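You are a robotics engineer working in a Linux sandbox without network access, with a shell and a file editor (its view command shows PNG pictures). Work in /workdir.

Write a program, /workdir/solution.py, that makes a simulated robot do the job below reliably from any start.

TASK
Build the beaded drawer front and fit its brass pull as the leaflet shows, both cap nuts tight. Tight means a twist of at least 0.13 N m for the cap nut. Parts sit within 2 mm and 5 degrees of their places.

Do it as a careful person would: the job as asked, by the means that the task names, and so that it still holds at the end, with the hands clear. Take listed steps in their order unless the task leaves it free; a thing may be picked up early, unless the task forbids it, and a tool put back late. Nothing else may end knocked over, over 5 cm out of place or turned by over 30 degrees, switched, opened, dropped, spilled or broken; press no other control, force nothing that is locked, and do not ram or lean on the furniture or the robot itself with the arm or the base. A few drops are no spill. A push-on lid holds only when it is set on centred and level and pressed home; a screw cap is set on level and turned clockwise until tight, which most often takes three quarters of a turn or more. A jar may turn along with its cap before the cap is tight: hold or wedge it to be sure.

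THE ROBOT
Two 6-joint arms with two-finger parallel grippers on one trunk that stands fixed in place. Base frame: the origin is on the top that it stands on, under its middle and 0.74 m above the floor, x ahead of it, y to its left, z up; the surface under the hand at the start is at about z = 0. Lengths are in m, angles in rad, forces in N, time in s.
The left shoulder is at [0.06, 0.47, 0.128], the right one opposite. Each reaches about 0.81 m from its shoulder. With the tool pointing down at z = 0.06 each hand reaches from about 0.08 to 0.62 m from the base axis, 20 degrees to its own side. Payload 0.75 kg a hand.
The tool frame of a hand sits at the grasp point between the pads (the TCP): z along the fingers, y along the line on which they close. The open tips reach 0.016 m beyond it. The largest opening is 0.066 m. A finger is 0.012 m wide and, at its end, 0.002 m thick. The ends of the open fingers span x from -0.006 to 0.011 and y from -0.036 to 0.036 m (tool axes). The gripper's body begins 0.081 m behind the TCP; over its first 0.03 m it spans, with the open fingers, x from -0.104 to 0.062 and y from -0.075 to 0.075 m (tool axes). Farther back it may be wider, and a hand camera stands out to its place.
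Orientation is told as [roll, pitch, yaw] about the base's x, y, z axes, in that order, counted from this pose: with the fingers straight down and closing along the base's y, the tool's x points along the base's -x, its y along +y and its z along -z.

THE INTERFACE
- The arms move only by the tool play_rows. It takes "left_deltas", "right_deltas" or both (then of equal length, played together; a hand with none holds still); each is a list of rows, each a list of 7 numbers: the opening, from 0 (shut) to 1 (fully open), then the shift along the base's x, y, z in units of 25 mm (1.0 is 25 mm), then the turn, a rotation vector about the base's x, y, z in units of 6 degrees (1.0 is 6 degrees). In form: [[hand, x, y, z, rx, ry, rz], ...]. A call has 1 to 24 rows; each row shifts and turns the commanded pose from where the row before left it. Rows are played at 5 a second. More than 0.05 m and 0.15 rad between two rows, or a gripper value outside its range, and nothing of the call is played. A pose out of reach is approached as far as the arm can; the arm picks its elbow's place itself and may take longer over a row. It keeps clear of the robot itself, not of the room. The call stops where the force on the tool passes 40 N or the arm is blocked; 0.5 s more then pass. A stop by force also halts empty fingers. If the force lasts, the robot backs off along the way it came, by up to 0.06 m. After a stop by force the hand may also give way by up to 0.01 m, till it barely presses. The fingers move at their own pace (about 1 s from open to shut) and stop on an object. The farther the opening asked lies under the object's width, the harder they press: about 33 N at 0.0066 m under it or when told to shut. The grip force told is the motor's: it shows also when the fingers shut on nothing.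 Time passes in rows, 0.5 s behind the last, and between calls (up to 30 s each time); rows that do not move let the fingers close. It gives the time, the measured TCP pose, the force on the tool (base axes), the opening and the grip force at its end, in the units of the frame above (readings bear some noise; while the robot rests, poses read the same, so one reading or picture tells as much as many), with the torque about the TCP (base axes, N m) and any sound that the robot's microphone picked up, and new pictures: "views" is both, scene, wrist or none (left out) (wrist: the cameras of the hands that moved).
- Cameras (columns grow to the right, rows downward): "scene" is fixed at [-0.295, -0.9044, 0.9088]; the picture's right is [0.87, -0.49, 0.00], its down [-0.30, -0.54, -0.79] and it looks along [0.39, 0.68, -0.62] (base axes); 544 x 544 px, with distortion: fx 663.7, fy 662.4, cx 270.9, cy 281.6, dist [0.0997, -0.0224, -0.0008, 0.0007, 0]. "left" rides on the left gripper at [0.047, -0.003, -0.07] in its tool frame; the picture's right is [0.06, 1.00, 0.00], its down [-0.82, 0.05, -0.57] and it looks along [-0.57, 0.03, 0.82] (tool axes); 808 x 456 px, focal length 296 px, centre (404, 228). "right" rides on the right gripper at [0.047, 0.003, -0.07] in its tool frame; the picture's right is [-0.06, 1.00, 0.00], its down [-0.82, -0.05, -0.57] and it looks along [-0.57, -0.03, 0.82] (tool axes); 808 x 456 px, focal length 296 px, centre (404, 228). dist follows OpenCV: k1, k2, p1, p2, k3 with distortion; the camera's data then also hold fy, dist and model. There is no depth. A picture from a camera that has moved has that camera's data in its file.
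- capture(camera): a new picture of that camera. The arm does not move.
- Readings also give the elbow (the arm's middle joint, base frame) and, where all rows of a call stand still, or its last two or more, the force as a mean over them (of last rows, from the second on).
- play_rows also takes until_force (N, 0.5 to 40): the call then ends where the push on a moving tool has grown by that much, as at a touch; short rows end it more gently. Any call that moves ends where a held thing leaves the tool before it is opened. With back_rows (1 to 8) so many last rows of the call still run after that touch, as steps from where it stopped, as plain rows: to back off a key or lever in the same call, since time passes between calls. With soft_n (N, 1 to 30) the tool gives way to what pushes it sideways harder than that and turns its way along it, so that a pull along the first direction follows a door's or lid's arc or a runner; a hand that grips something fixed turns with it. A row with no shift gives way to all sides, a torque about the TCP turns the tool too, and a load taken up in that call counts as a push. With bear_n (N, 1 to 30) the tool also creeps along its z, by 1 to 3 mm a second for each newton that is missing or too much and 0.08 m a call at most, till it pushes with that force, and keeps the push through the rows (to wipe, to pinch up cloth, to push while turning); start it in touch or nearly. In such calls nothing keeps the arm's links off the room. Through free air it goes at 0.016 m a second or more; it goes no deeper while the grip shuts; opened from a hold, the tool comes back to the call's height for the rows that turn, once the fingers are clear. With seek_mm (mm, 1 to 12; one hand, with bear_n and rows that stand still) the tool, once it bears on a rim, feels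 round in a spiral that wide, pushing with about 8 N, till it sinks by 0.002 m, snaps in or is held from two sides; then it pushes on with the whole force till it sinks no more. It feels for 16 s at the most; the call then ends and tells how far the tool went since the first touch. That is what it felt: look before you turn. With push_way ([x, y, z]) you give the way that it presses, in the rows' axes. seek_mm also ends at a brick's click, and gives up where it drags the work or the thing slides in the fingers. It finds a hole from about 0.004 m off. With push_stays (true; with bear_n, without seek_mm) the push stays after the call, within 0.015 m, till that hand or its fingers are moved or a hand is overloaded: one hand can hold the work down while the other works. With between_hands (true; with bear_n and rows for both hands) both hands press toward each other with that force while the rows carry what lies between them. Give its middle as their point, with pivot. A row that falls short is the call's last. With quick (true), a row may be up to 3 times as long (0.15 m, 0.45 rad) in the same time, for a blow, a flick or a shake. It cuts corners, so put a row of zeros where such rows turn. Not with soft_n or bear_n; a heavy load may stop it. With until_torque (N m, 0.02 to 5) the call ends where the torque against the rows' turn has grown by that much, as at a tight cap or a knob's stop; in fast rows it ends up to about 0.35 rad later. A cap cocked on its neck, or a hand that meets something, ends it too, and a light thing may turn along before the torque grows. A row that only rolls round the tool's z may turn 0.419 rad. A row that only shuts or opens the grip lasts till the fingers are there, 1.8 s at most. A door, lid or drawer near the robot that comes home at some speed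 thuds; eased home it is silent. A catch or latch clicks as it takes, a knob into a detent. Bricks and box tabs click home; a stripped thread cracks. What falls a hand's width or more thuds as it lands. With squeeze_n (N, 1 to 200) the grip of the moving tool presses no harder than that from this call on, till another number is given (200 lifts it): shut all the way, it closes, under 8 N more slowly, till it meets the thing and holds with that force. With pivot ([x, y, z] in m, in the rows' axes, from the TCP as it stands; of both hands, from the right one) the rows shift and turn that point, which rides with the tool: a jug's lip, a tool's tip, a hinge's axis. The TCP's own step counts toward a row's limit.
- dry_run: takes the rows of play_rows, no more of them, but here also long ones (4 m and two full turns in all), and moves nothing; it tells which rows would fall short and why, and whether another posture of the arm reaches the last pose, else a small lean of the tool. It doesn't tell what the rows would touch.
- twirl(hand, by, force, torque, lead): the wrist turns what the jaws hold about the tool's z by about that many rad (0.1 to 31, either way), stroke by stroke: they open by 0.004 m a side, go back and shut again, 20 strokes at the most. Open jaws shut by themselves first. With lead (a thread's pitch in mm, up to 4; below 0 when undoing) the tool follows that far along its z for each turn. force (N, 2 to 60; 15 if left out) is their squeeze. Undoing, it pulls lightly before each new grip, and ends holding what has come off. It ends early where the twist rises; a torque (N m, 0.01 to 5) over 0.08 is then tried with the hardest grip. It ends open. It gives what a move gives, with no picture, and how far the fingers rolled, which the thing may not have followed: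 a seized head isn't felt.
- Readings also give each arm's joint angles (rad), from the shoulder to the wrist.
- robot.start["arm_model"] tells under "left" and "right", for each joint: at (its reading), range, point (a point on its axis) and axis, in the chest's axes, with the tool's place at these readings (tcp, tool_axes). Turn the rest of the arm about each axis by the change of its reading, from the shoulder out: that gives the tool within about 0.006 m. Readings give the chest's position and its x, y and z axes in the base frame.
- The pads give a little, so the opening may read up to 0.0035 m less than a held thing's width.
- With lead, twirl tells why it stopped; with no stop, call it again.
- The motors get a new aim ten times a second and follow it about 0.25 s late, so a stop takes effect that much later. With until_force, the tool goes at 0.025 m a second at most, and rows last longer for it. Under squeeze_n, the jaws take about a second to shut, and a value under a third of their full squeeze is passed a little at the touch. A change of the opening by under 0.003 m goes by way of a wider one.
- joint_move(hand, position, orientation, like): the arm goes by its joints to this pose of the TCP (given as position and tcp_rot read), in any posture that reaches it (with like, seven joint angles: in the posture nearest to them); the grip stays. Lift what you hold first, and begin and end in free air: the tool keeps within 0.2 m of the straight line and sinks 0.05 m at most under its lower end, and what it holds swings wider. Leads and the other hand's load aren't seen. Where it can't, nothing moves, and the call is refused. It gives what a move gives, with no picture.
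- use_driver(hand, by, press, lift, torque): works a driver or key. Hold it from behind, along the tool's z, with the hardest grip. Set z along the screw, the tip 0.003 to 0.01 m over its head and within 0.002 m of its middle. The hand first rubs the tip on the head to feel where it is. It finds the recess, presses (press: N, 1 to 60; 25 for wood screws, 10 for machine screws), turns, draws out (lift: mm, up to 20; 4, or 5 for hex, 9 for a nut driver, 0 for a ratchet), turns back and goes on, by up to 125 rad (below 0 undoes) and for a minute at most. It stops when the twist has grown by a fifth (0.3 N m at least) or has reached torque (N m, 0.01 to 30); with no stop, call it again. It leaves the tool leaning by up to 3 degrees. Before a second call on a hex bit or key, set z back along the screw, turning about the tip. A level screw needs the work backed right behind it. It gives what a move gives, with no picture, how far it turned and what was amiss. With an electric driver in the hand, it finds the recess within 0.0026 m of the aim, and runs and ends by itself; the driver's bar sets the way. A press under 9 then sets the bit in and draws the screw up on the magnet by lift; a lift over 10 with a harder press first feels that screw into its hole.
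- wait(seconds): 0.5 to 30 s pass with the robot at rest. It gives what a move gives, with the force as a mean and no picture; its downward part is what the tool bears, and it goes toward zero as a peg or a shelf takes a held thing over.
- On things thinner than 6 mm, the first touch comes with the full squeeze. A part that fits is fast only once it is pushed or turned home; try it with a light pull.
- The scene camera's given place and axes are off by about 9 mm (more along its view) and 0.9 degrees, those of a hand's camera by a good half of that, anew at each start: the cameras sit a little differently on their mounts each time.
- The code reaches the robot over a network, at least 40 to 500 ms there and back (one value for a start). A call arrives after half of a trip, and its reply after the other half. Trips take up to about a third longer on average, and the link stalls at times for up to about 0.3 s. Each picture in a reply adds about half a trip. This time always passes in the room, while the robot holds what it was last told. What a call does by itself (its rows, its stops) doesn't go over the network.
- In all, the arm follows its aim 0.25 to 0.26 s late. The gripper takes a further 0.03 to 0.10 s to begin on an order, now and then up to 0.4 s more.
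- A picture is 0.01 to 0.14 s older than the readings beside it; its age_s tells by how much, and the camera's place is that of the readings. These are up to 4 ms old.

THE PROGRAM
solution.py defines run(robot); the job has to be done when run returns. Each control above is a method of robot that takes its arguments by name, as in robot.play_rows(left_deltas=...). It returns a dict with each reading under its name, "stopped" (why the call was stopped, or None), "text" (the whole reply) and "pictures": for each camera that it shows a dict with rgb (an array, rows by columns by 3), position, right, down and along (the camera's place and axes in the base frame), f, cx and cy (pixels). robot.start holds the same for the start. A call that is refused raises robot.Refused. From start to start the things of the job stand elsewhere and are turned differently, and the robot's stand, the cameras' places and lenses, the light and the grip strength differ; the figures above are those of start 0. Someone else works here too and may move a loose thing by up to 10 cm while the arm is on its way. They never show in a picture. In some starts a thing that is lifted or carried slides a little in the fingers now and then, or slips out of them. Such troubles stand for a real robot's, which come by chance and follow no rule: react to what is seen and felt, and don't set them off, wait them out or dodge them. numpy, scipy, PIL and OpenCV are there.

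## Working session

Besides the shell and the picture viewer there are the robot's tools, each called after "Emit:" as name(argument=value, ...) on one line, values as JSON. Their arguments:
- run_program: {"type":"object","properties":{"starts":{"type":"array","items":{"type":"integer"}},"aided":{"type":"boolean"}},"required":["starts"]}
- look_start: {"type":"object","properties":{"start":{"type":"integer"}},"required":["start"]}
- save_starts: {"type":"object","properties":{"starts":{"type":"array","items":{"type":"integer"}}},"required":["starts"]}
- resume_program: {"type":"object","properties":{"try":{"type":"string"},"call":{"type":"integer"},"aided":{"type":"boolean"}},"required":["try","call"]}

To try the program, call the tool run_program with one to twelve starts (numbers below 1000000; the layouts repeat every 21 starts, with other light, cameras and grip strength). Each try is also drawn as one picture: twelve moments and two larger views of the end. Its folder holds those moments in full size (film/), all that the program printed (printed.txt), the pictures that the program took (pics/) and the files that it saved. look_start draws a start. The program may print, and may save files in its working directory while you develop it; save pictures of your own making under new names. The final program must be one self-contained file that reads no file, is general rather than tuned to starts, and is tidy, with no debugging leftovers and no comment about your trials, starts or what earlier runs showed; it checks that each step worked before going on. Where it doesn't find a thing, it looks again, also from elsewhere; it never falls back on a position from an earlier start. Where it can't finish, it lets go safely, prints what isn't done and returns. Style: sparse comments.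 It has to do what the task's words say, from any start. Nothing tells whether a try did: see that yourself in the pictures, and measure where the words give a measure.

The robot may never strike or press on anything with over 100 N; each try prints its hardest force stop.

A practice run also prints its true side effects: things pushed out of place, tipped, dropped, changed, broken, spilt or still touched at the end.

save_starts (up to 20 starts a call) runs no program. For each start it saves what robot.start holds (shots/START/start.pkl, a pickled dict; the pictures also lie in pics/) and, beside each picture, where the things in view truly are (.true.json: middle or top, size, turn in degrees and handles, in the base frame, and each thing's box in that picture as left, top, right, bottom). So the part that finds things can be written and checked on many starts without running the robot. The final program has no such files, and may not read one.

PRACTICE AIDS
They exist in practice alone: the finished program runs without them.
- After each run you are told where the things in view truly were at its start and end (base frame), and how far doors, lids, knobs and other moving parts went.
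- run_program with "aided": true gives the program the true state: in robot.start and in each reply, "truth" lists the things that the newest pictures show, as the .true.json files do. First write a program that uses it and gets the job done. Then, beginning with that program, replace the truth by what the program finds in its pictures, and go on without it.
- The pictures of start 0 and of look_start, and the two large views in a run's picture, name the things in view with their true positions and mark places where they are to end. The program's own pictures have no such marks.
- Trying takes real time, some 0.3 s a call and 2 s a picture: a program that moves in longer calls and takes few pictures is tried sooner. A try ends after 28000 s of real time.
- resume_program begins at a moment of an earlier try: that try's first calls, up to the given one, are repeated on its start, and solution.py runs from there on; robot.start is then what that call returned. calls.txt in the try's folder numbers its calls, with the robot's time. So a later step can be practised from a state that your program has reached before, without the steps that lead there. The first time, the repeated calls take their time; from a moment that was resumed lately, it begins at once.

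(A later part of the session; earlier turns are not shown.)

```bash
cd /workdir; sed -n 315,372p src/g_job.py; cat src/e_arm.py src/f_plan.py
```

```text
        arm.glide(tool(0.004), pace=0.005)
        arm.settle(tool(0.004), 4)
        here = part.pose[:3, 3]
        arm.creep(here, np.linspace(here, np.r_[here[:2], spot[2, 3] - 0.004], 5))
        note('  down', (part.pose - spot)[:3, 3] * 1e3)
        if part.pose[2, 3] > spot[2, 3] + 0.006:
            self.world.bad_spots.append(spot[:3, 3])
            raise Trouble('the %s does not come to rest' % part.kind)
        return self.release(arm, part, None, 0.006)

    def insert(self, arm, part, place, rim):
        world = self.world

        def goal(height):
            return world.front.pose @ shift(z=height - place[2, 3]) @ place @ shift(*aside)

        def tool(height):
            return goal(height) @ inv(part.local)

        def height():
            return (inv(world.front.pose) @ part.pose)[2, 3]

        def seat():
            """How low the part can go; on a bead the fingertips may meet the frame first."""
            tips = apply(inv(world.front.pose) @ arm.pose, hand_points(0)[0][:4])[:, 2].min()
            return max(place[2, 3], height() - tips + 0.027) if 'bead' in part.kind else place[2, 3]

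        def threaded():
            """Gives a nut its first turn, which carries it aside unless the stud is in its hole."""
            if height() > rim - 0.5 * MM:
                arm.creep(part.pose[:3, 3], goal(rim - 0.005)[:3, 3] + spiral(2 * MM))
            start = arm.q[5]
            arm.roll(STROKE, picture=True)
            self.frictions, self.free_run = [arm.twist], 2 * np.pi * THREAD / LEAD - (STROKE - start) - 1.5
            world.front.loosen(1.5, 1.5, 0, 0, 0, 10)
            self.look_down(arm, part, 0.3)
            note('  turned', offset(inv(goal(rim)) @ part.pose)[:3] * 1e3)
            if self.leave_on_stud(part):
                return True
            arm.roll(start)
            return False

        def touch_down():
            for above in (0.011, 0.004):
                arm.glide(arm.within_reach(tool(rim + above)), pace=0.008, picture=True)
                self.look_down(arm, part, 0.3)
            arm.settle(tool(rim + 0.003), 2)
            note('  hover', offset(inv(goal(rim + 0.003)) @ part.pose) * 1e3, 'sd', np.sqrt(np.diag((lambda H: H @ world.belief.P @ H.T)(world.belief.relative(part, world.front)[1]))) * 1e3)
            arm.creep(part.pose[:3, 3], np.array([goal(rim + z * MM)[:3, 3] for z in (3, 2, 0.5, -1, -2.5, -4)]))
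            note('  first', offset(inv(goal(rim)) @ part.pose) * 1e3)

        def sink():
            """Pushes on while the part yields, and feels round where it does not."""
            last, paths = rim, [spiral(2 * MM), spiral(2.5 * MM, 2.3), spiral(4 * MM)]
            while height() > seat() + 1.5 * MM:
                now = height()
                if now < last - 1.8 * MM:
                    arm.glide(tool(max(seat() - 0.004, now - 0.022)), pace=0.005, free=False)


# ---------------------------------------------------------------- moving the arms

OPENING = 0.066


class Trouble(Exception):
    """A step did not go as planned."""


class Arm(Linkage):
    """Commands an arm joint by joint, ahead of each joint by its droop and its friction."""

    DROOP = np.array([0, 0.032, 0.038, 0, 0.03, 0])
    FRICTION = np.array([5.5, 11, 8, 0, 0, 5]) * MM
    FINE = [1, 3, 4]

    def __init__(self, belief, side, robot):
        super().__init__(belief, side, robot.start)
        self.robot, self.grip, self.aim = robot, 1.0, self.q
        self.bias = np.zeros(6)

    def lead(self, q, way):
        return q + self.DROOP * self.levers(q) + self.bias + way * self.FRICTION

    def learn(self, way, gain):
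        behind = self.aim - self.lead(self.q, way)
        self.bias += np.where(self.FRICTION > 0, gain * (abs(way) > 0.9), 0.3) * np.clip(behind, -8 * MM, 8 * MM)

    def ask(self, name, **arguments):
        try:
            return getattr(self.robot, name)(**arguments)
        except self.robot.Refused as refusal:
            raise Trouble(str(refusal)) from None

    def call(self, name, **arguments):
        self.reply = self.ask(name, **arguments)
        self.take(self.reply)
        return self.reply

    def jump(self, T):
        """Goes by the joints through free air; afterwards the commanded pose is known exactly."""
        self.aim = self.lead(self.joints_for(T), 0)
        T = self.chain(self.aim)[0]
        angles = Rotation.from_matrix((T @ DOWN)[:3, :3]).as_euler('xyz')
        self.call('joint_move', hand=self.side, position=T[:3, 3].tolist(), orientation=angles.tolist())

    def steps_to(self, aims):
        """The shift and the turn from each aim to the next, in the rows' units."""
        poses = [self.chain(q)[0] for q in (self.aim, *aims)]
        return [np.r_[(B - A)[:3, 3] / 0.025, rotvec(B @ inv(A)) / np.radians(6)] for A, B in zip(poses, poses[1:])]

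    def crowding(self, tools):
        """Roughly how far the fingers are from the arm's own base and from the trunk."""
        points = apply(tools, np.array([(0, 36, -41), (0, -36, -41), (-7, 0, -16)]) * MM)
        above = np.maximum(0, points[..., 2] - 0.039)
        base = np.hypot(norm(points[..., :2] - self.shoulder[:2], axis=-1), above) - 0.147
        return np.minimum(base, norm(points[..., :2], axis=-1) - 0.085).min(-1)

    def can_reach(self, tool, opening):
        """Asks whether the robot lets the hand come this near to its body, with a little to spare."""
        if self.crowding(tool) > 0.04:
            return True
        nearer = min((shift(x, y) @ tool for x, y, _ in spiral(6 * MM)[6:]), key=self.crowding)
        goal = self.lead(self.joints_for(nearer), 0)
        above = self.joints_for(self.within_reach(shift(z=0.12) @ tool))
        steps = self.steps_to([*np.linspace(self.aim, above, 6)[1:], goal])
        rows = np.insert(steps, 0, min(1, opening / OPENING), axis=1).tolist()
        return '%d (row' % len(rows) not in self.ask('dry_run', **{self.side + '_deltas': rows})['text']

    def play(self, aims, picture=False, **options):
        rows, short = [], False
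        for step in self.steps_to(aims):
            count = 1 + int(max(norm(step[:3]) / 1.92, norm(step[3:]) / 1.385))
            rows += [[self.grip, *step / count]] * count
        for first in range(0, len(rows), 24):
            views = 'wrist' if picture and first + 24 >= len(rows) else 'none'
            batch = {self.side + '_deltas': np.array(rows[first:first + 24]).tolist()}
            self.call('play_rows', views=views, **batch, **options)
            short |= 'as far as the arm can' in self.reply['text']
            if self.reply['stopped']:
                self.aim = self.lead(self.q, 0)
                raise Trouble(self.reply['stopped'])
        self.aim = self.lead(self.q, 0) if short else aims[-1]

    def route(self, goals, pace):
        """Joint angles along straight lines of the tool, eased at each goal."""
        path = [self.q]
        for goal in goals:
            q0, q1 = path[-1], self.joints_for(goal)
            a, b = self.chain(q0)[0][:3, 3], self.chain(q1)[0][:3, 3]
            turning = max(abs(q1 - q0)[[0, 5]].sum(), abs(q1 - q0)[3:].max())
            count = int(np.ceil(1.3 * max(norm(b - a) / pace, turning / 0.09, 1)))
            shares = np.arange(1, count + 1) / count
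            shares -= 0.3 * np.sin(2 * np.pi * shares) / (2 * np.pi)
            line = [pose(self.chain(q0 + f * (q1 - q0))[0][:3, :3], a + f * (b - a)) for f in shares]
            path += list(np.clip(self.solve(np.array(line)), self.LOW, self.HIGH))

    def glide(self, *goals, pace=0.025, picture=False, free=True):
        path = self.route(goals, pace)
        ways = np.clip(np.diff(path, axis=0) / (0.2 * MM), -1, 1)
        aims = [self.lead(q, way) for q, way in zip(path[1:], ways)]
        self.play(aims + aims[-1:] * picture, picture)
        if free:
            self.learn(ways[-1] * (abs(path[-1] - path[-3]) > 2 * MM), 0.3 if pace > 0.01 else 0.5)

    def settle(self, goal, within=2.5, rounds=4):
        """Closes in on a pose till no joint with friction is more than so many mrad off."""
        for _ in range(rounds):
            change = self.joints_for(goal) - self.q
            off = (abs(change) > within * MM * np.array([1, 1.5, 1.5, 1, 1, 1])) & (self.FRICTION > 0)
            if not off.any():
                return
            change *= off | (self.FRICTION == 0)
            count = 2 + int(abs(change).max() / 0.02)
            self.play([self.lead(self.q + change * (k + 1) / count, np.sign(change)) for k in range(count)])
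            self.learn(np.sign(change), 0.6)

    def creep(self, point, goals, picture=False, **options):
        """Takes a point that rides on the tool through nearby goals, by shoulder and wrist alone."""
        twists = self.chain(self.q)[1][:, self.FINE]
        changes = np.zeros((len(goals), 6))
        changes[:, self.FINE] = np.linalg.solve(twists[:3] + np.cross(twists[3:].T, point).T, (goals - point).T).T
        self.play([self.lead(self.q + c, np.clip(c / MM, -1, 1)) for c in changes], picture, **options)

    def roll(self, angle, pace=0.4, picture=False, **options):
        """Turns the last joint alone to this angle; tells whether something stopped it."""
        change = angle - self.aim[5]
        count = 1 + int(abs(change) / pace)
        axis = self.chain(self.aim)[0][:3, 2]
        rows = [[self.grip, 0, 0, 0, *(axis * change / count / np.radians(6)).tolist()]] * count
        options[self.side + '_deltas'] = rows + [[self.grip, 0, 0, 0, 0, 0, 0]] * picture
        stopped = self.call('play_rows', views='wrist' if picture else 'none', **options)['stopped']
        self.aim = self.lead(self.q, 0) if stopped else np.r_[self.aim[:5], angle]
        return stopped

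    @property
    def twist(self):
        return self.reply[self.side + '_ft_torque'][2]

    def set_grip(self, width, picture=False):
        self.grip = float(np.clip(width / OPENING, 0, 1))
        self.play([self.lead(self.q, 0)] * 2, picture)

    def facing(self, azimuth, radius, height, tilt=0, roll=0):
        """A tool pose round the shoulder, its angles in degrees and mirrored for the right arm."""
        side = np.sign(self.shoulder[1])
        return (flat(*self.shoulder[:2], height, side * np.radians(azimuth)) @ shift(x=radius)
                @ turn(1, -np.radians(tilt)) @ DOWN @ turn(2, side * np.radians(roll)))

    def within_reach(self, T):
        """The pose, drawn toward the shoulder as far as it has to be."""
        inward = (self.shoulder - T[:3, 3] + self.links[2] * T[:3, 2])[:2]
        tries = np.array([shift(*d * inward / norm(inward)) @ T for d in np.arange(0, 0.2, 0.002)])
        return tries[np.argmax(self.solve(tries)[:, 2] - self.slack(self.q)[2] > self.LOW[2] + 0.04)]


# ---------------------------------------------------------------- choosing grasps and ways

FINGERTIPS = shift(2.6 * MM, 0, 16 * MM)
CARRY = 0.09


def opening_for(shape):
    return shape.size[1] + 0.015


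def drawn_back(tool, distance):
    """The tool pose moved as nearly upward as it can be without going sideways between the fingers."""
    up = np.cross(tool[:3, 1], np.cross((0, 0, 1), tool[:3, 1]))
    return shift(*distance * up / norm(up)) @ tool


def unleaned(part):
    """A part's pose, rolled back so far that a hand which takes it stays off the table."""
    lean, middle = np.arcsin(part.pose[2, 1]), shift(z=part.shape.size[2] / 2)
    excess = 0 if part.parent else lean - np.clip(lean, -0.5, 0.5)
    return part.pose @ middle @ turn(0, -excess) @ inv(middle)


def grasp_at(shape, x, degrees=0):
    centre = shift(z=FINGERTIPS[2, 3]) if shape is SHAPES[NUT] else FINGERTIPS
    tilt = np.radians(degrees)
    return shift(x, 0, shape.size[2] - shape.depth + 3 * MM * abs(np.sin(tilt))) @ turn(1, tilt) @ DOWN @ inv(centre)


def grasps(shape):
    """Tool poses in a part's frame, and what each costs."""
    length = shape.size[0]
    places, tilts = length * np.array([0, -0.15, 0.15, -0.3, 0.3]), range(-30, 31, 10)
    places = places[:5 if shape.kind in FRAMES else 3 if length > 0.05 else 1]
    if shape in TOPPLED and 'bead' in shape.kind:
        places, tilts = np.array([-1, 1]) * min(0.18 * length, 0.025), range(-20, 21, 10)
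    elif shape.fall_axis == 1:
        tilts = range(-45, 46, 5)
    options = list(itertools.product(places, tilts, (0, np.pi) if len(shape.turns) == 1 else (0,)))
    return (np.array([turn(2, yaw) @ grasp_at(shape, x, tilt) for x, tilt, yaw in options]),
            np.array([80 * abs(x) + 4 * np.radians(tilt) ** 2 for x, tilt, _ in options]))


def hand_points(opening):
    """Points on the hand, and the room that each should have under it."""
    wedge = finger_shape(opening).solids[0].points
    tips = np.vstack([wedge[:4] + f * (wedge[4:] - wedge[:4]) for f in (0, 0.05, 0.12, 0.25, 0.5, 1)])
    body = np.array(list(itertools.product((-104, -50, 10, 62), (-75, -25, 25, 75), (-81,)))) * MM
    points = np.vstack([tips, tips * (1, -1, 1), body])
    return points, 0.15 * (FINGERTIPS[2, 3] - points[:, 2])


def in_batches(function, items, size=1500):
    return np.concatenate([function(some) for some in np.array_split(items, 1 + len(items) // size)])


def look_up(heights, points):
    i, j = np.moveaxis(np.rint((points[..., :2] - CORNER) / CELL).astype(int), -1, 0)
    return heights[np.clip(j, 0, CELLS[1] - 1), np.clip(i, 0, CELLS[0] - 1)]


class Terrain:
    """Heights over the table of all that is not held."""

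    def __init__(self, world, without=None):
        self.front, self.tops = world.front, np.zeros(CELLS[::-1], np.float32)
        solids = [apply(thing.pose, solid.points) for thing in world.things
                  if thing is not without for solid in thing.shape.solids]
        for points in sorted(solids, key=lambda p: p[:, 2].max()):
            cv2.fillConvexPoly(self.tops, footprint(points), points[:, 2].max())
        self.tops = np.maximum(self.tops, world.heights)
        self.broad = cv2.dilate(self.tops, np.ones((7, 7)))
        for point in world.bad_spots:
            self.broad[disc(point[:2], 0.015) > 0] = 0.1

    def intrusion(self, points, room):
        return np.maximum(0, (look_up(self.tops, points) + room - points[..., 2]).max(-1))

    def effort(self, arm, tools, opening, rise=0.022):
        """Cost of working at each of these tool poses; infinite out of reach."""
        leeway = np.minimum(arm.leeway(tools), arm.leeway(shift(z=rise) @ tools))
        cost, ok = np.full(leeway.shape, np.inf), leeway > 0
        points, room = hand_points(opening)
        depth = in_batches(lambda some: self.intrusion(apply(some, points), room), tools[ok])
        cost[ok] = 6 * np.exp(-leeway[ok] / 0.13) + 2 * np.sqrt(depth / MM) + depth / (5 * MM)
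        cost[ok] += 3 * np.exp(-np.maximum(arm.crowding(tools[ok]), -0.03) / 0.01)
        return cost

    def spots(self, shape, count, margin=0.005):
        """Level places between the arms where a part can be set down, and what each costs."""
        steps = np.arange(-0.4, 0.4, 0.01)
        grid = self.front.pose @ np.array([shift(x, y) for x in steps for y in steps])
        grid = grid[(abs(grid[:, 1, 3]) < 0.2) & (abs(grid[:, 0, 3] - 0.3) < 0.2)]
        spots = (grid[:, None] @ turn(2, np.radians(np.arange(0, 180, 15)))).reshape(-1, 4, 4)
        along, across = (np.linspace(-side / 2, side / 2, 2 + int(side / 0.007)) for side in shape.size[:2] + 2 * margin)

        def footing(some):
            points = apply(some, np.array(list(itertools.product(along, across, (0,)))))
            top = look_up(self.broad, points).max(1)
            return np.c_[top, (look_up(self.tops, points) > top[:, None] - 2 * MM).mean(1)]
        top, level = in_batches(footing, spots).T
        spots[:, 2, 3] = top
        known = (top < 2 * MM) | (abs(top - 0.026) < 2 * MM) & (shape.solids[0].stuff == BRASS)
        cost = 10 * (1 - level) + 2 * (top < 0.02)
        keep = np.random.default_rng(0).permutation(np.flatnonzero((level > 0.85) & known))
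        keep = keep[np.argsort(cost[keep].round(1), kind='stable')[:count]]
        return spots[keep], cost[keep]

    def way(self, arm, goal, load):
        """Poses to pass on the way to a goal so that the hand and its load stay clear."""
        points, room = hand_points(OPENING)
        if load:
            outline = np.linspace(load.shape.corners[:4], load.shape.corners[4:], 9).reshape(-1, 3)
            points, room = np.vstack([points, apply(load.local, outline)]), np.r_[room, np.zeros(len(outline))]
        middle = arm.true_pose((arm.q + arm.joints_for(goal)) / 2)
        inward = (arm.shoulder - middle[:3, 3])[:2]
        options = [(0, [goal])] + [(0.02 * (pull + rise), [shift(*pull * inward / norm(inward), rise) @ middle, goal])
                                   for pull, rise in ((0.07, 0.03), (0.14, 0.03), (0.1, 0.09))]

        def cost(option):
            tools = np.array([arm.true_pose(q) for q in arm.route(option[1], 0.04)])
            return option[0] + self.intrusion(apply(tools, points), room + 0.012).max()
        return min(options, key=cost)[1]


class Planner:
    """Finds the cheapest way to bring a part to its goal, directly or by way of a spot on which it rests.

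    The goal of an upright part is its place; that of a toppled one is a pose from which it falls the right way.
    """

    RELAY = 4

    def __init__(self, world, arms, part, target):
        self.arms, self.part, self.shape = arms, part, part.shape
        self.terrain = Terrain(world, part)
        self.grasps, self.costs = grasps(self.shape)
        self.turns, self.opening = self.shape.turns, opening_for(self.shape)
        self.goals, self.extra = target @ self.turns, 0
        if self.shape in TOPPLED and 'bead' not in part.kind:
            self.goals, self.extra = self.brinks()

    def brinks(self):
        shape = self.shape
        spots, cost = self.terrain.spots(shape, 1200 // len(self.turns), 0.012)
        balance = np.degrees(np.arctan2(shape.size[1 - shape.fall_axis], shape.size[2]))
        options = [(spots @ turn(2, yaw) @ shape.rolled(shape.fall_axis, -balance - more) @ symmetry, cost + 40 / more)
                   for yaw in (0, np.pi) for more in (14, 24) for symmetry in self.turns]
        return np.concatenate([poses for poses, _ in options]), np.concatenate([cost for _, cost in options])[:, None]

    def gripping(self, arm, poses, grasps):
        return in_batches(lambda some: self.terrain.effort(arm, some[..., None, :, :] @ grasps, self.opening), poses, 300)

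    def efforts(self, arm, poses, grasps):
        """Costs by pose, symmetry and grasp."""
        return self.gripping(arm, poses[:, None] @ self.turns, grasps)

    def finish(self, arm, grasps):
        """Costs by goal and grasp."""
        if self.shape in TOPPLED:
            if 'bead' in self.part.kind:
                return np.zeros((1, len(grasps)))
            return self.gripping(arm, self.goals, grasps) + self.extra
        tools = (shift(z=0.008) @ self.goals)[:, None] @ grasps
        cost = self.terrain.effort(arm, tools, self.shape.size[1], 0.04 if self.part.kind == FOOT else 0.014)
        if self.part.kind == NUT:
            # a nut is turned about the tool's axis, and its first stroke has to be a long one
            cost[:, grasps[:, 2, 2] > -0.995] = np.inf
            cost += 2 * np.maximum(0, arm.solve(tools)[..., 5] + 1.5)
        return cost

    def onward(self):
        """Spots, and the cost of finishing from each."""
        spots, cost = self.terrain.spots(self.shape, 5000 // max(2, len(self.turns)))
        if len(self.turns) == 1:
            spots, cost = np.concatenate([spots, spots @ turn(2, np.pi)]), np.tile(cost, 2)
        best = np.full(len(spots), np.inf)
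        for arm in self.arms:
            rest = self.finish(arm, self.grasps).min(0, initial=np.inf) + self.costs
            ok = np.isfinite(rest)
            if ok.any():
                best = np.minimum(best, (self.efforts(arm, spots, self.grasps[ok]).min(1) + rest[ok]).min(1))
        ok = np.isfinite(best)
        return spots[ok], (best + cost + self.RELAY)[ok]

    def pick(self):
        """The cheapest first step: its cost, the arm, the part's symmetry and the grasp."""
        starts = np.array([self.efforts(arm, self.part.pose[None], self.grasps)[0] + self.costs for arm in self.arms])
        rests = np.array([self.finish(arm, self.grasps).min(0, initial=np.inf) for arm in self.arms])
        if (starts + rests[:, None]).min() > self.RELAY + 2:
            spots, onward = self.onward()
            for k, arm in enumerate(self.arms):
                ok = np.isfinite(starts[k]).any(0)
                if ok.any() and len(spots):
                    relay = (self.efforts(arm, spots, self.grasps[ok]).min(1) + onward[:, None]).min(0)
                    rests[k, ok] = np.minimum(rests[k, ok], relay)
        total = starts + rests[:, None]
        for k, s, g in zip(*np.unravel_index(np.argsort(total, axis=None)[:40], total.shape)):
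            tool = self.part.pose @ self.turns[s] @ self.grasps[g]
            if np.isfinite(total[k, s, g]) and self.arms[k].can_reach(tool, self.opening):
                return total[k, s, g], self.arms[k], self.turns[s], self.grasps[g]
        return np.inf, None, None, None

    def put(self, arm, aside=False):
        """Where the held part goes next: the pose, and whether that is its goal."""
        grasp = inv(self.part.local)[None]
        direct = self.finish(arm, grasp)[:, 0]
        cost = np.inf if aside else direct.min(initial=np.inf)
        if cost > self.RELAY + 2:
            spots, onward = self.onward()
            total = self.efforts(arm, spots, grasp)[..., 0] + onward[:, None]
            if len(spots) and total.min() < cost:
                k, s = np.unravel_index(total.argmin(), total.shape)
                return spots[k] @ self.turns[s], False
            if np.isinf(cost):
                raise Trouble('no place for the %s is within reach' % self.part.kind)
        return self.goals[direct.argmin()], True
```

```bash
cd /workdir; cat src/a_geom.py src/b_belief.py
```

```text
"""Builds the beaded drawer front and fits its brass pull.

A Kalman filter holds the arms' calibration and the pose of every part; it is fed by fitting
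the parts' outlines to the hand cameras' pictures. Each part is looked at, carried, lined up
in view of its place, set down and checked.
"""
import itertools

import cv2
import numpy as np
from scipy.spatial import ConvexHull
from scipy.spatial.transform import Rotation

MM = 1e-3
DOWN = np.diag([-1.0, 1.0, -1.0, 1.0])
norm = np.linalg.norm


# ---------------------------------------------------------------- geometry

def pose(R=None, p=(0, 0, 0)):
    T = np.eye(4)
    if R is not None:
        T[:3, :3] = R
    T[:3, 3] = p
    return T


def shift(x=0.0, y=0.0, z=0.0):
    return pose(None, (x, y, z))


def turn(axis, angle):
    i, j = (axis + 1) % 3, (axis + 2) % 3
    T = np.zeros((*np.shape(angle), 4, 4))
    T[..., axis, axis] = T[..., 3, 3] = 1
    T[..., i, i] = T[..., j, j] = np.cos(angle)
    T[..., j, i] = np.sin(angle)
    T[..., i, j] = -T[..., j, i]
    return T


def flat(x, y, z, yaw):
    return shift(x, y, z) @ turn(2, yaw)


def yaw_of(T):
    return np.arctan2(T[1, 0], T[0, 0])


def inv(T):
    return pose(T[:3, :3].T, -T[:3, :3].T @ T[:3, 3])


def apply(T, points):
    if T.ndim > 2:
        return points @ np.swapaxes(T[..., :3, :3], -1, -2) + T[..., None, :3, 3]
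    return np.asarray(points) @ T[:3, :3].T + T[:3, 3]


def expand(v):
    return pose(cv2.Rodrigues(np.array(v[3:], float))[0], v[:3])


def rotvec(R):
    return Rotation.from_matrix(R[:3, :3]).as_rotvec()


def offset(T):
    return np.r_[T[:3, 3], rotvec(T)]


def adjoint(T):
    R = T[:3, :3]
    return np.block([[R, np.cross(T[:3, 3], R.T).T], [np.zeros((3, 3)), R]])


def spread(*sigma):
    """Covariance of a pose from its standard deviations in mm and mrad."""
    return np.diag(np.square(np.array(sigma, float) * MM))


def wrap(angle, period=2 * np.pi):
    return (angle + period / 2) % period - period / 2


def spiral(radius, weave=1):
    """Twelve points ever farther round the origin; with a weave, they sweep along x more often than along y."""
    angles = np.arange(12) * 2 * np.pi / 5.3
    radii = radius * np.sqrt(np.linspace(0.25, 1, 12))
    return radii[:, None] * np.c_[np.cos(angles), np.sin(angles / weave), 0 * angles]


# ---------------------------------------------------------------- shapes

GROUND, WOOD, DOWEL, BRASS, STEEL, DARK, FINGER, KNUCKLE = range(8)
YELLOWNESS = np.array([0.25, 0.0, 0.45, 0.7, -0.5, -0.5, -0.4, -0.4])


class Solid:
    """A convex body of one material."""

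    def __init__(self, points, stuff):
        self.points, self.stuff = np.array(points, float), stuff
        hull = ConvexHull(self.points)
        _, first, face = np.unique(hull.equations.round(5) + 0.0, axis=0,
                                   return_index=True, return_inverse=True)
        face = face.ravel()
        self.planes = hull.equations[first]
        self.edges = np.array([(*np.delete(hull.simplices[i], k), face[i], face[j])
                               for i, near in enumerate(hull.neighbors)
                               for k, j in enumerate(near) if face[i] < face[j]])
        normals = self.planes[self.edges[:, 2:], :3]
        self.sharp = (normals[:, 0] * normals[:, 1]).sum(1) < 0.3
        self.centre = self.points.mean(0)
        self.radius = norm(self.points - self.centre, axis=1).max()

    def hit(self, eye, rays):
        depth = np.full(len(rays), np.inf)
        to = self.centre - eye
        near = (rays @ to) ** 2 >= (to @ to - self.radius ** 2) * (rays * rays).sum(1)
        if near.any():
            slope = rays[near] @ self.planes[:, :3].T + 1e-12
            t = -(self.planes[:, :3] @ eye + self.planes[:, 3]) / slope
            enter = np.where(slope < 0, t, -np.inf).max(1)
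            leave = np.where(slope > 0, t, np.inf).min(1)
            depth[near] = np.where((enter < leave) & (enter > 0), enter, np.inf)
        return depth

    def distance(self, point):
        return (self.planes @ np.r_[point, 1]).max()


def block(length, width, low, high, stuff):
    corners = itertools.product((-length / 2, length / 2), (-width / 2, width / 2), (low, high))
    return Solid(np.array(list(corners)) * MM, stuff)


def lathe(profile, stuff, x=0, y=0, sides=16):
    angles = np.arange(sides) * 2 * np.pi / sides
    return Solid([np.array([x + r * np.cos(a), y + r * np.sin(a), z]) * MM
                  for r, z in profile for a in angles], stuff)


def moulding(length):
    arc = [(4.4 * np.cos(a), 17.6 + 4.4 * np.sin(a)) for a in np.radians([0, 25, 50, 75])]
    half = [(3.0, 0), (4.4, 1.5), *arc, (0, 22)]
    return Solid([np.array([end * length / 2, side * y, z]) * MM
                  for end in (-1, 1) for side in (-1, 1) for y, z in half], BRASS)


class Shape:
    """Solids, and rings round the mouths of holes; the origin is the bottom's middle.

    turns: in how many ways it looks the same from above; depth: how far under its top it is gripped;
    upright: where the standing part's frame lies in that of a toppled one.
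    """

    def __init__(self, kind, solids, rings=(), turns=2, depth=0.0):
        self.kind, self.solids, self.rings, self.depth = kind, list(solids), list(rings), depth * MM
        self.turns = turn(2, np.arange(turns) * 2 * np.pi / turns)
        points = np.vstack([s.points for s in self.solids])
        self.size = np.ptp(points, axis=0)
        self.corners = np.array(list(itertools.product(*zip(points.min(0), points.max(0)))))
        self.upright, self.fall_axis = np.eye(4), None

    def moved(self, T):
        return [Solid(apply(T, s.points), s.stuff) for s in self.solids], [apply(T, r) for r in self.rings]

    def joined(self, other, T):
        return Shape(self.kind, self.solids + other.moved(T)[0])

    def rolled(self, axis, degrees):
        """The pose in which it rests on the origin when it is turned over by so much."""
        T = turn(axis, np.radians(degrees)) @ shift(z=-self.size[2] / 2)
        return shift(z=-min(apply(T, s.points)[:, 2].min() for s in self.solids)) @ T

    def toppled(self, axis, degrees, turns, depth):
        shape = Shape(self.kind, *self.moved(self.rolled(axis, degrees)), turns, depth)
        shape.upright, shape.fall_axis = self.rolled(axis, degrees), axis
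        return shape


def holes(places, heights, radius):
    angles = np.arange(17) * np.pi / 8
    circle = 1.02 * radius * np.c_[np.cos(angles), np.sin(angles), 0 * angles]
    return [(circle + (x, 0, z)) * MM for x in places for z in heights]


def finger_shape(width):
    wedge = [(x, y, 16) for x in (-2.5, 7.7) for y in (0.1, 0.9)]
    wedge += [(x, y, -55) for x in (-28.4, 21.6) for y in (7.5, 33.4)]
    knuckle = [(25.5 + 8 * np.cos(a), y, -56 + 8 * np.sin(a))
               for a in np.arange(10) * np.pi / 5 for y in (7.5, 26)]
    return Shape('fingers', (Solid((np.array(points) * MM + (0, width / 2, 0)) * (1, side, 1), stuff)
                             for points, stuff in ((wedge, FINGER), (knuckle, KNUCKLE)) for side in (-1, 1)))


DOWELS = [(a * x, b * y) for x, y in ((70, 70), (130, 50)) for a in (-1, 1) for b in (-1, 1)]
FRONT, FOOT, BAR, NUT = 'drawer front', 'foot', 'pull bar', 'cap nut'
FRAMES = 'short frame piece', 'long frame piece'
SHAPES = {shape.kind: shape for shape in (
    Shape(FRONT, [block(300, 180, 0, 12, WOOD), block(200, 80, 12, 26, DARK)]
          + [lathe([(3, 26), (3, 62)], STEEL, x) for x in (-48, 48)]
          + [lathe([(4, 12), (4, 23), (2.5, 26)], DOWEL, x, y, 12) for x, y in DOWELS]),
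    Shape('short frame piece', [block(180, 40, 0, 14, DARK)], holes((-50, 50), [14], 4.5), 2, 9.5),
    Shape('long frame piece', [block(218, 40, 0, 14, DARK)], holes((-70, 70), [14], 4.5), 2, 9.5),
    Shape('long bead', [moulding(218)], (), 2, 9.5),
    Shape('short bead', [moulding(79)], (), 2, 9.5),
    Shape(FOOT, [block(16, 16, 0, 20, BRASS)], holes([0], (0, 20), 3.7), 4, 12),
    Shape(BAR, [block(124, 16, 0, 8, BRASS)], holes((-48, 48), (0, 8), 3.8), 2, 6.5),
    Shape(NUT, [lathe([(10.5, 0), (10.5, 12.7), (5, 14.3)], BRASS, sides=24)], holes([0], [0], 3.4), 12, 9.5))}
TOPPLED = [SHAPES[kind].toppled(*way) for kind, *way in (
    ('long bead', 0, 90, 1, 8), ('long bead', 0, 180, 2, 9.5), ('short bead', 0, 90, 1, 8),
    ('short bead', 0, 180, 2, 9.5), (FOOT, 1, 90, 2, 10), (BAR, 0, 90, 2, 8), (NUT, 1, 90, 1, 13), (NUT, 1, 180, 12, 8))]

# ---------------------------------------------------------------- what is known

class Belief:
    """Joint covariance of the errors of all arms and things."""

    def __init__(self):
        self.P = np.zeros((240, 240))
        self.free = list(range(len(self.P) // 6))
        self.nodes = []

    def enrol(self, node, covariance):
        blocks = [self.free.pop(0) for _ in range(len(covariance) // 6)]
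        node.index = np.concatenate([6 * b + np.arange(6) for b in blocks])
        self.nodes.append(node)
        self.loosen(node.index, covariance)

    def forget(self, node):
        self.P[node.index] = self.P[:, node.index] = 0
        self.free += list(node.index[::6] // 6)
        self.nodes.remove(node)

    def loosen(self, index, covariance):
        self.P[np.ix_(index, index)] += covariance

    def rewrite(self, index, rows):
        self.P[index] = rows @ self.P
        self.P[:, index] = self.P @ rows.T

    def relative(self, node, base=None):
        """Pose of a node seen from another, and how its error, in its own axes, follows the state."""
        T, A = node.frame()
        B, C = base.frame() if base else (np.eye(4), 0)
        return inv(B) @ T, adjoint(inv(T)) @ (A - C)

    def update(self, H, noise, information, evidence):
        """Takes in a measurement of H @ error + noise, given in information form."""
        S = H @ self.P @ H.T + noise
        gain = self.P @ H.T @ np.linalg.inv(S)
        after = np.linalg.inv(np.linalg.inv(S) + information)
        self.P -= gain @ (S - after) @ gain.T
        self.P = (self.P + self.P.T) / 2
        change = gain @ after @ evidence
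        for node in self.nodes:
            node.correct(change[node.index])

    def observe(self, H, miss, sigma):
        information = np.diag(1 / np.square(sigma))
        self.update(H, 1e-10 * np.eye(len(H)), information, information @ miss)


class Thing:
    """A rigid thing that lies in the room or rides on a parent."""

    def __init__(self, belief, shape, local, covariance, parent=None):
        self.belief, self.shape, self.local, self.parent = belief, shape, local, parent
        self.kind, self.may_be_inverted = shape and shape.kind, False
        belief.enrol(self, covariance)

    @property
    def pose(self):
        return self.parent.pose @ self.local if self.parent else self.local

    def frame(self):
        B, A = self.parent.frame() if self.parent else (np.eye(4), np.zeros((6, len(self.belief.P))))
        T = B @ self.local
        A[:, self.index] += adjoint(T)
        return T, A

    def correct(self, change):
        self.local = self.local @ expand(change)

    def loosen(self, *sigma):
        self.belief.loosen(self.index, spread(*sigma))

    def relabel(self, symmetry):
        self.belief.rewrite(self.index, adjoint(inv(symmetry)) @ np.eye(len(self.belief.P))[self.index])
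        self.local = self.local @ symmetry

    def attach(self, parent):
        self.local, H = self.belief.relative(self, parent)
        self.belief.rewrite(self.index, H)
        self.parent = parent


class Linkage:
    """An arm's kinematics, with the offsets and the sag that its readings leave out."""

    AXES = (2, 1, 1, 2, 1, 2)
    LOW = np.array([-3.0, -1.55, 0.27, -1.5, 0.35, -2.98])
    HIGH = np.array([3.0, 1.38, 2.8, 1.5, 2.15, 2.98])
    WOBBLE = spread(0.8, 0.8, 0.8, 2.5, 2.5, 3)

    def __init__(self, belief, side, start):
        self.belief, self.side = belief, side
        model = start['arm_model'][side]
        joints = np.array([p for p, a in zip(model['point'], model['axis']) if norm(a) > 0.5])
        self.shoulder = joints[1] + start['chest position']
        self.links = norm(np.diff([joints[1], joints[2], joints[4], model['tcp']], axis=0), axis=1)
        self.error = np.zeros(18)
        covariance = np.diag(np.r_[[0.025] * 6, 0, 0.02, 0.02, 0, 0.02, 0, [0] * 6] ** 2)
        covariance[12:, 12:] = self.WOBBLE
        belief.enrol(self, covariance)
        self.q = self.solve(self.reading(start))
        self.width = start[side + '_grip_width']
        mount = inv(self.reading(start)) @ camera_pose(start['pictures'][side])
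        self.camera = Thing(belief, None, mount, spread(6, 6, 6, 10, 10, 10), self)

    def reading(self, reply):
        R = Rotation.from_euler('xyz', reply[self.side + '_tcp_rot']).as_matrix()
        return pose(R, reply[self.side + '_position']) @ DOWN

    def take(self, reply):
        q = self.solve(self.reading(reply))
        keep = np.exp(-norm(q - self.q) / 1.5)
        wobble = self.index[12:]
        self.belief.rewrite(wobble, keep * np.eye(len(self.belief.P))[wobble])
        self.belief.loosen(wobble, (1 - keep ** 2) * self.WOBBLE)
        self.error[12:] *= keep
        self.q, self.width = q, reply[self.side + '_grip_width']

    def chain(self, q):
        """Tool pose at these joint angles, and each joint's twist about the origin."""
        T, points, axes = shift(*self.shoulder), [], []
        for axis, angle, link in zip(self.AXES, q, (0, *self.links[:2], 0, 0, self.links[2])):
            points.append(T[:3, 3])
            axes.append(T[:3, axis])
            T = T @ turn(axis, angle) @ shift(z=link)
        return T, np.hstack([np.cross(points, axes), axes]).T

    def solve(self, T):
        """Joint angles for a tool pose, or for a stack of them."""
        upper, fore, hand = self.links
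        x, y, z = np.moveaxis(T[..., :3, 3] - hand * T[..., :3, 2] - self.shoulder, -1, 0)
        bend = (x * x + y * y + z * z - upper ** 2 - fore ** 2) / (2 * upper * fore)
        elbow = np.arccos(np.clip(bend, -1, 1))
        lift = np.arctan2(np.hypot(x, y), z) - np.arctan2(fore * np.sin(elbow), upper + fore * np.cos(elbow))
        waist = np.arctan2(y, x)
        W = np.swapaxes(turn(2, waist) @ turn(1, lift + elbow), -1, -2) @ T
        return np.stack([waist, lift, elbow, np.arctan2(W[..., 1, 2], W[..., 0, 2]),
                         np.arccos(np.clip(W[..., 2, 2], -1, 1)), np.arctan2(W[..., 2, 1], -W[..., 2, 0])], -1)

    def levers(self, q):
        T, twists = self.chain(q)
        return twists[2] + twists[3] * T[1, 3] - twists[4] * T[0, 3]

    def slack(self, q):
        return self.error[:6] + self.error[6:12] * self.levers(q)

    def true_pose(self, q):
        return self.chain(q + self.slack(q))[0] @ expand(self.error[12:])

    def joints_for(self, T):
        q = self.solve(T @ inv(expand(self.error[12:])))
        return q - self.slack(q)

    def leeway(self, T):
        """How far the joint nearest to its limit is from it."""
        q = self.solve(T) - self.slack(self.q)
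        return np.minimum(q - self.LOW, self.HIGH - q).min(-1)

    @property
    def pose(self):
        return self.true_pose(self.q)

    def frame(self):
        T, twists = self.chain(self.q + self.slack(self.q))
        T = T @ expand(self.error[12:])
        A = np.zeros((6, len(self.belief.P)))
        A[:, self.index] = np.hstack([twists, twists * self.levers(self.q), adjoint(T)])
        return T, A

    def correct(self, change):
        self.error += change


def camera_pose(picture):
    u, _, v = np.linalg.svd(np.array([picture['right'], picture['down'], picture['along']]).T)
    return pose(u @ v, picture['position'])
```

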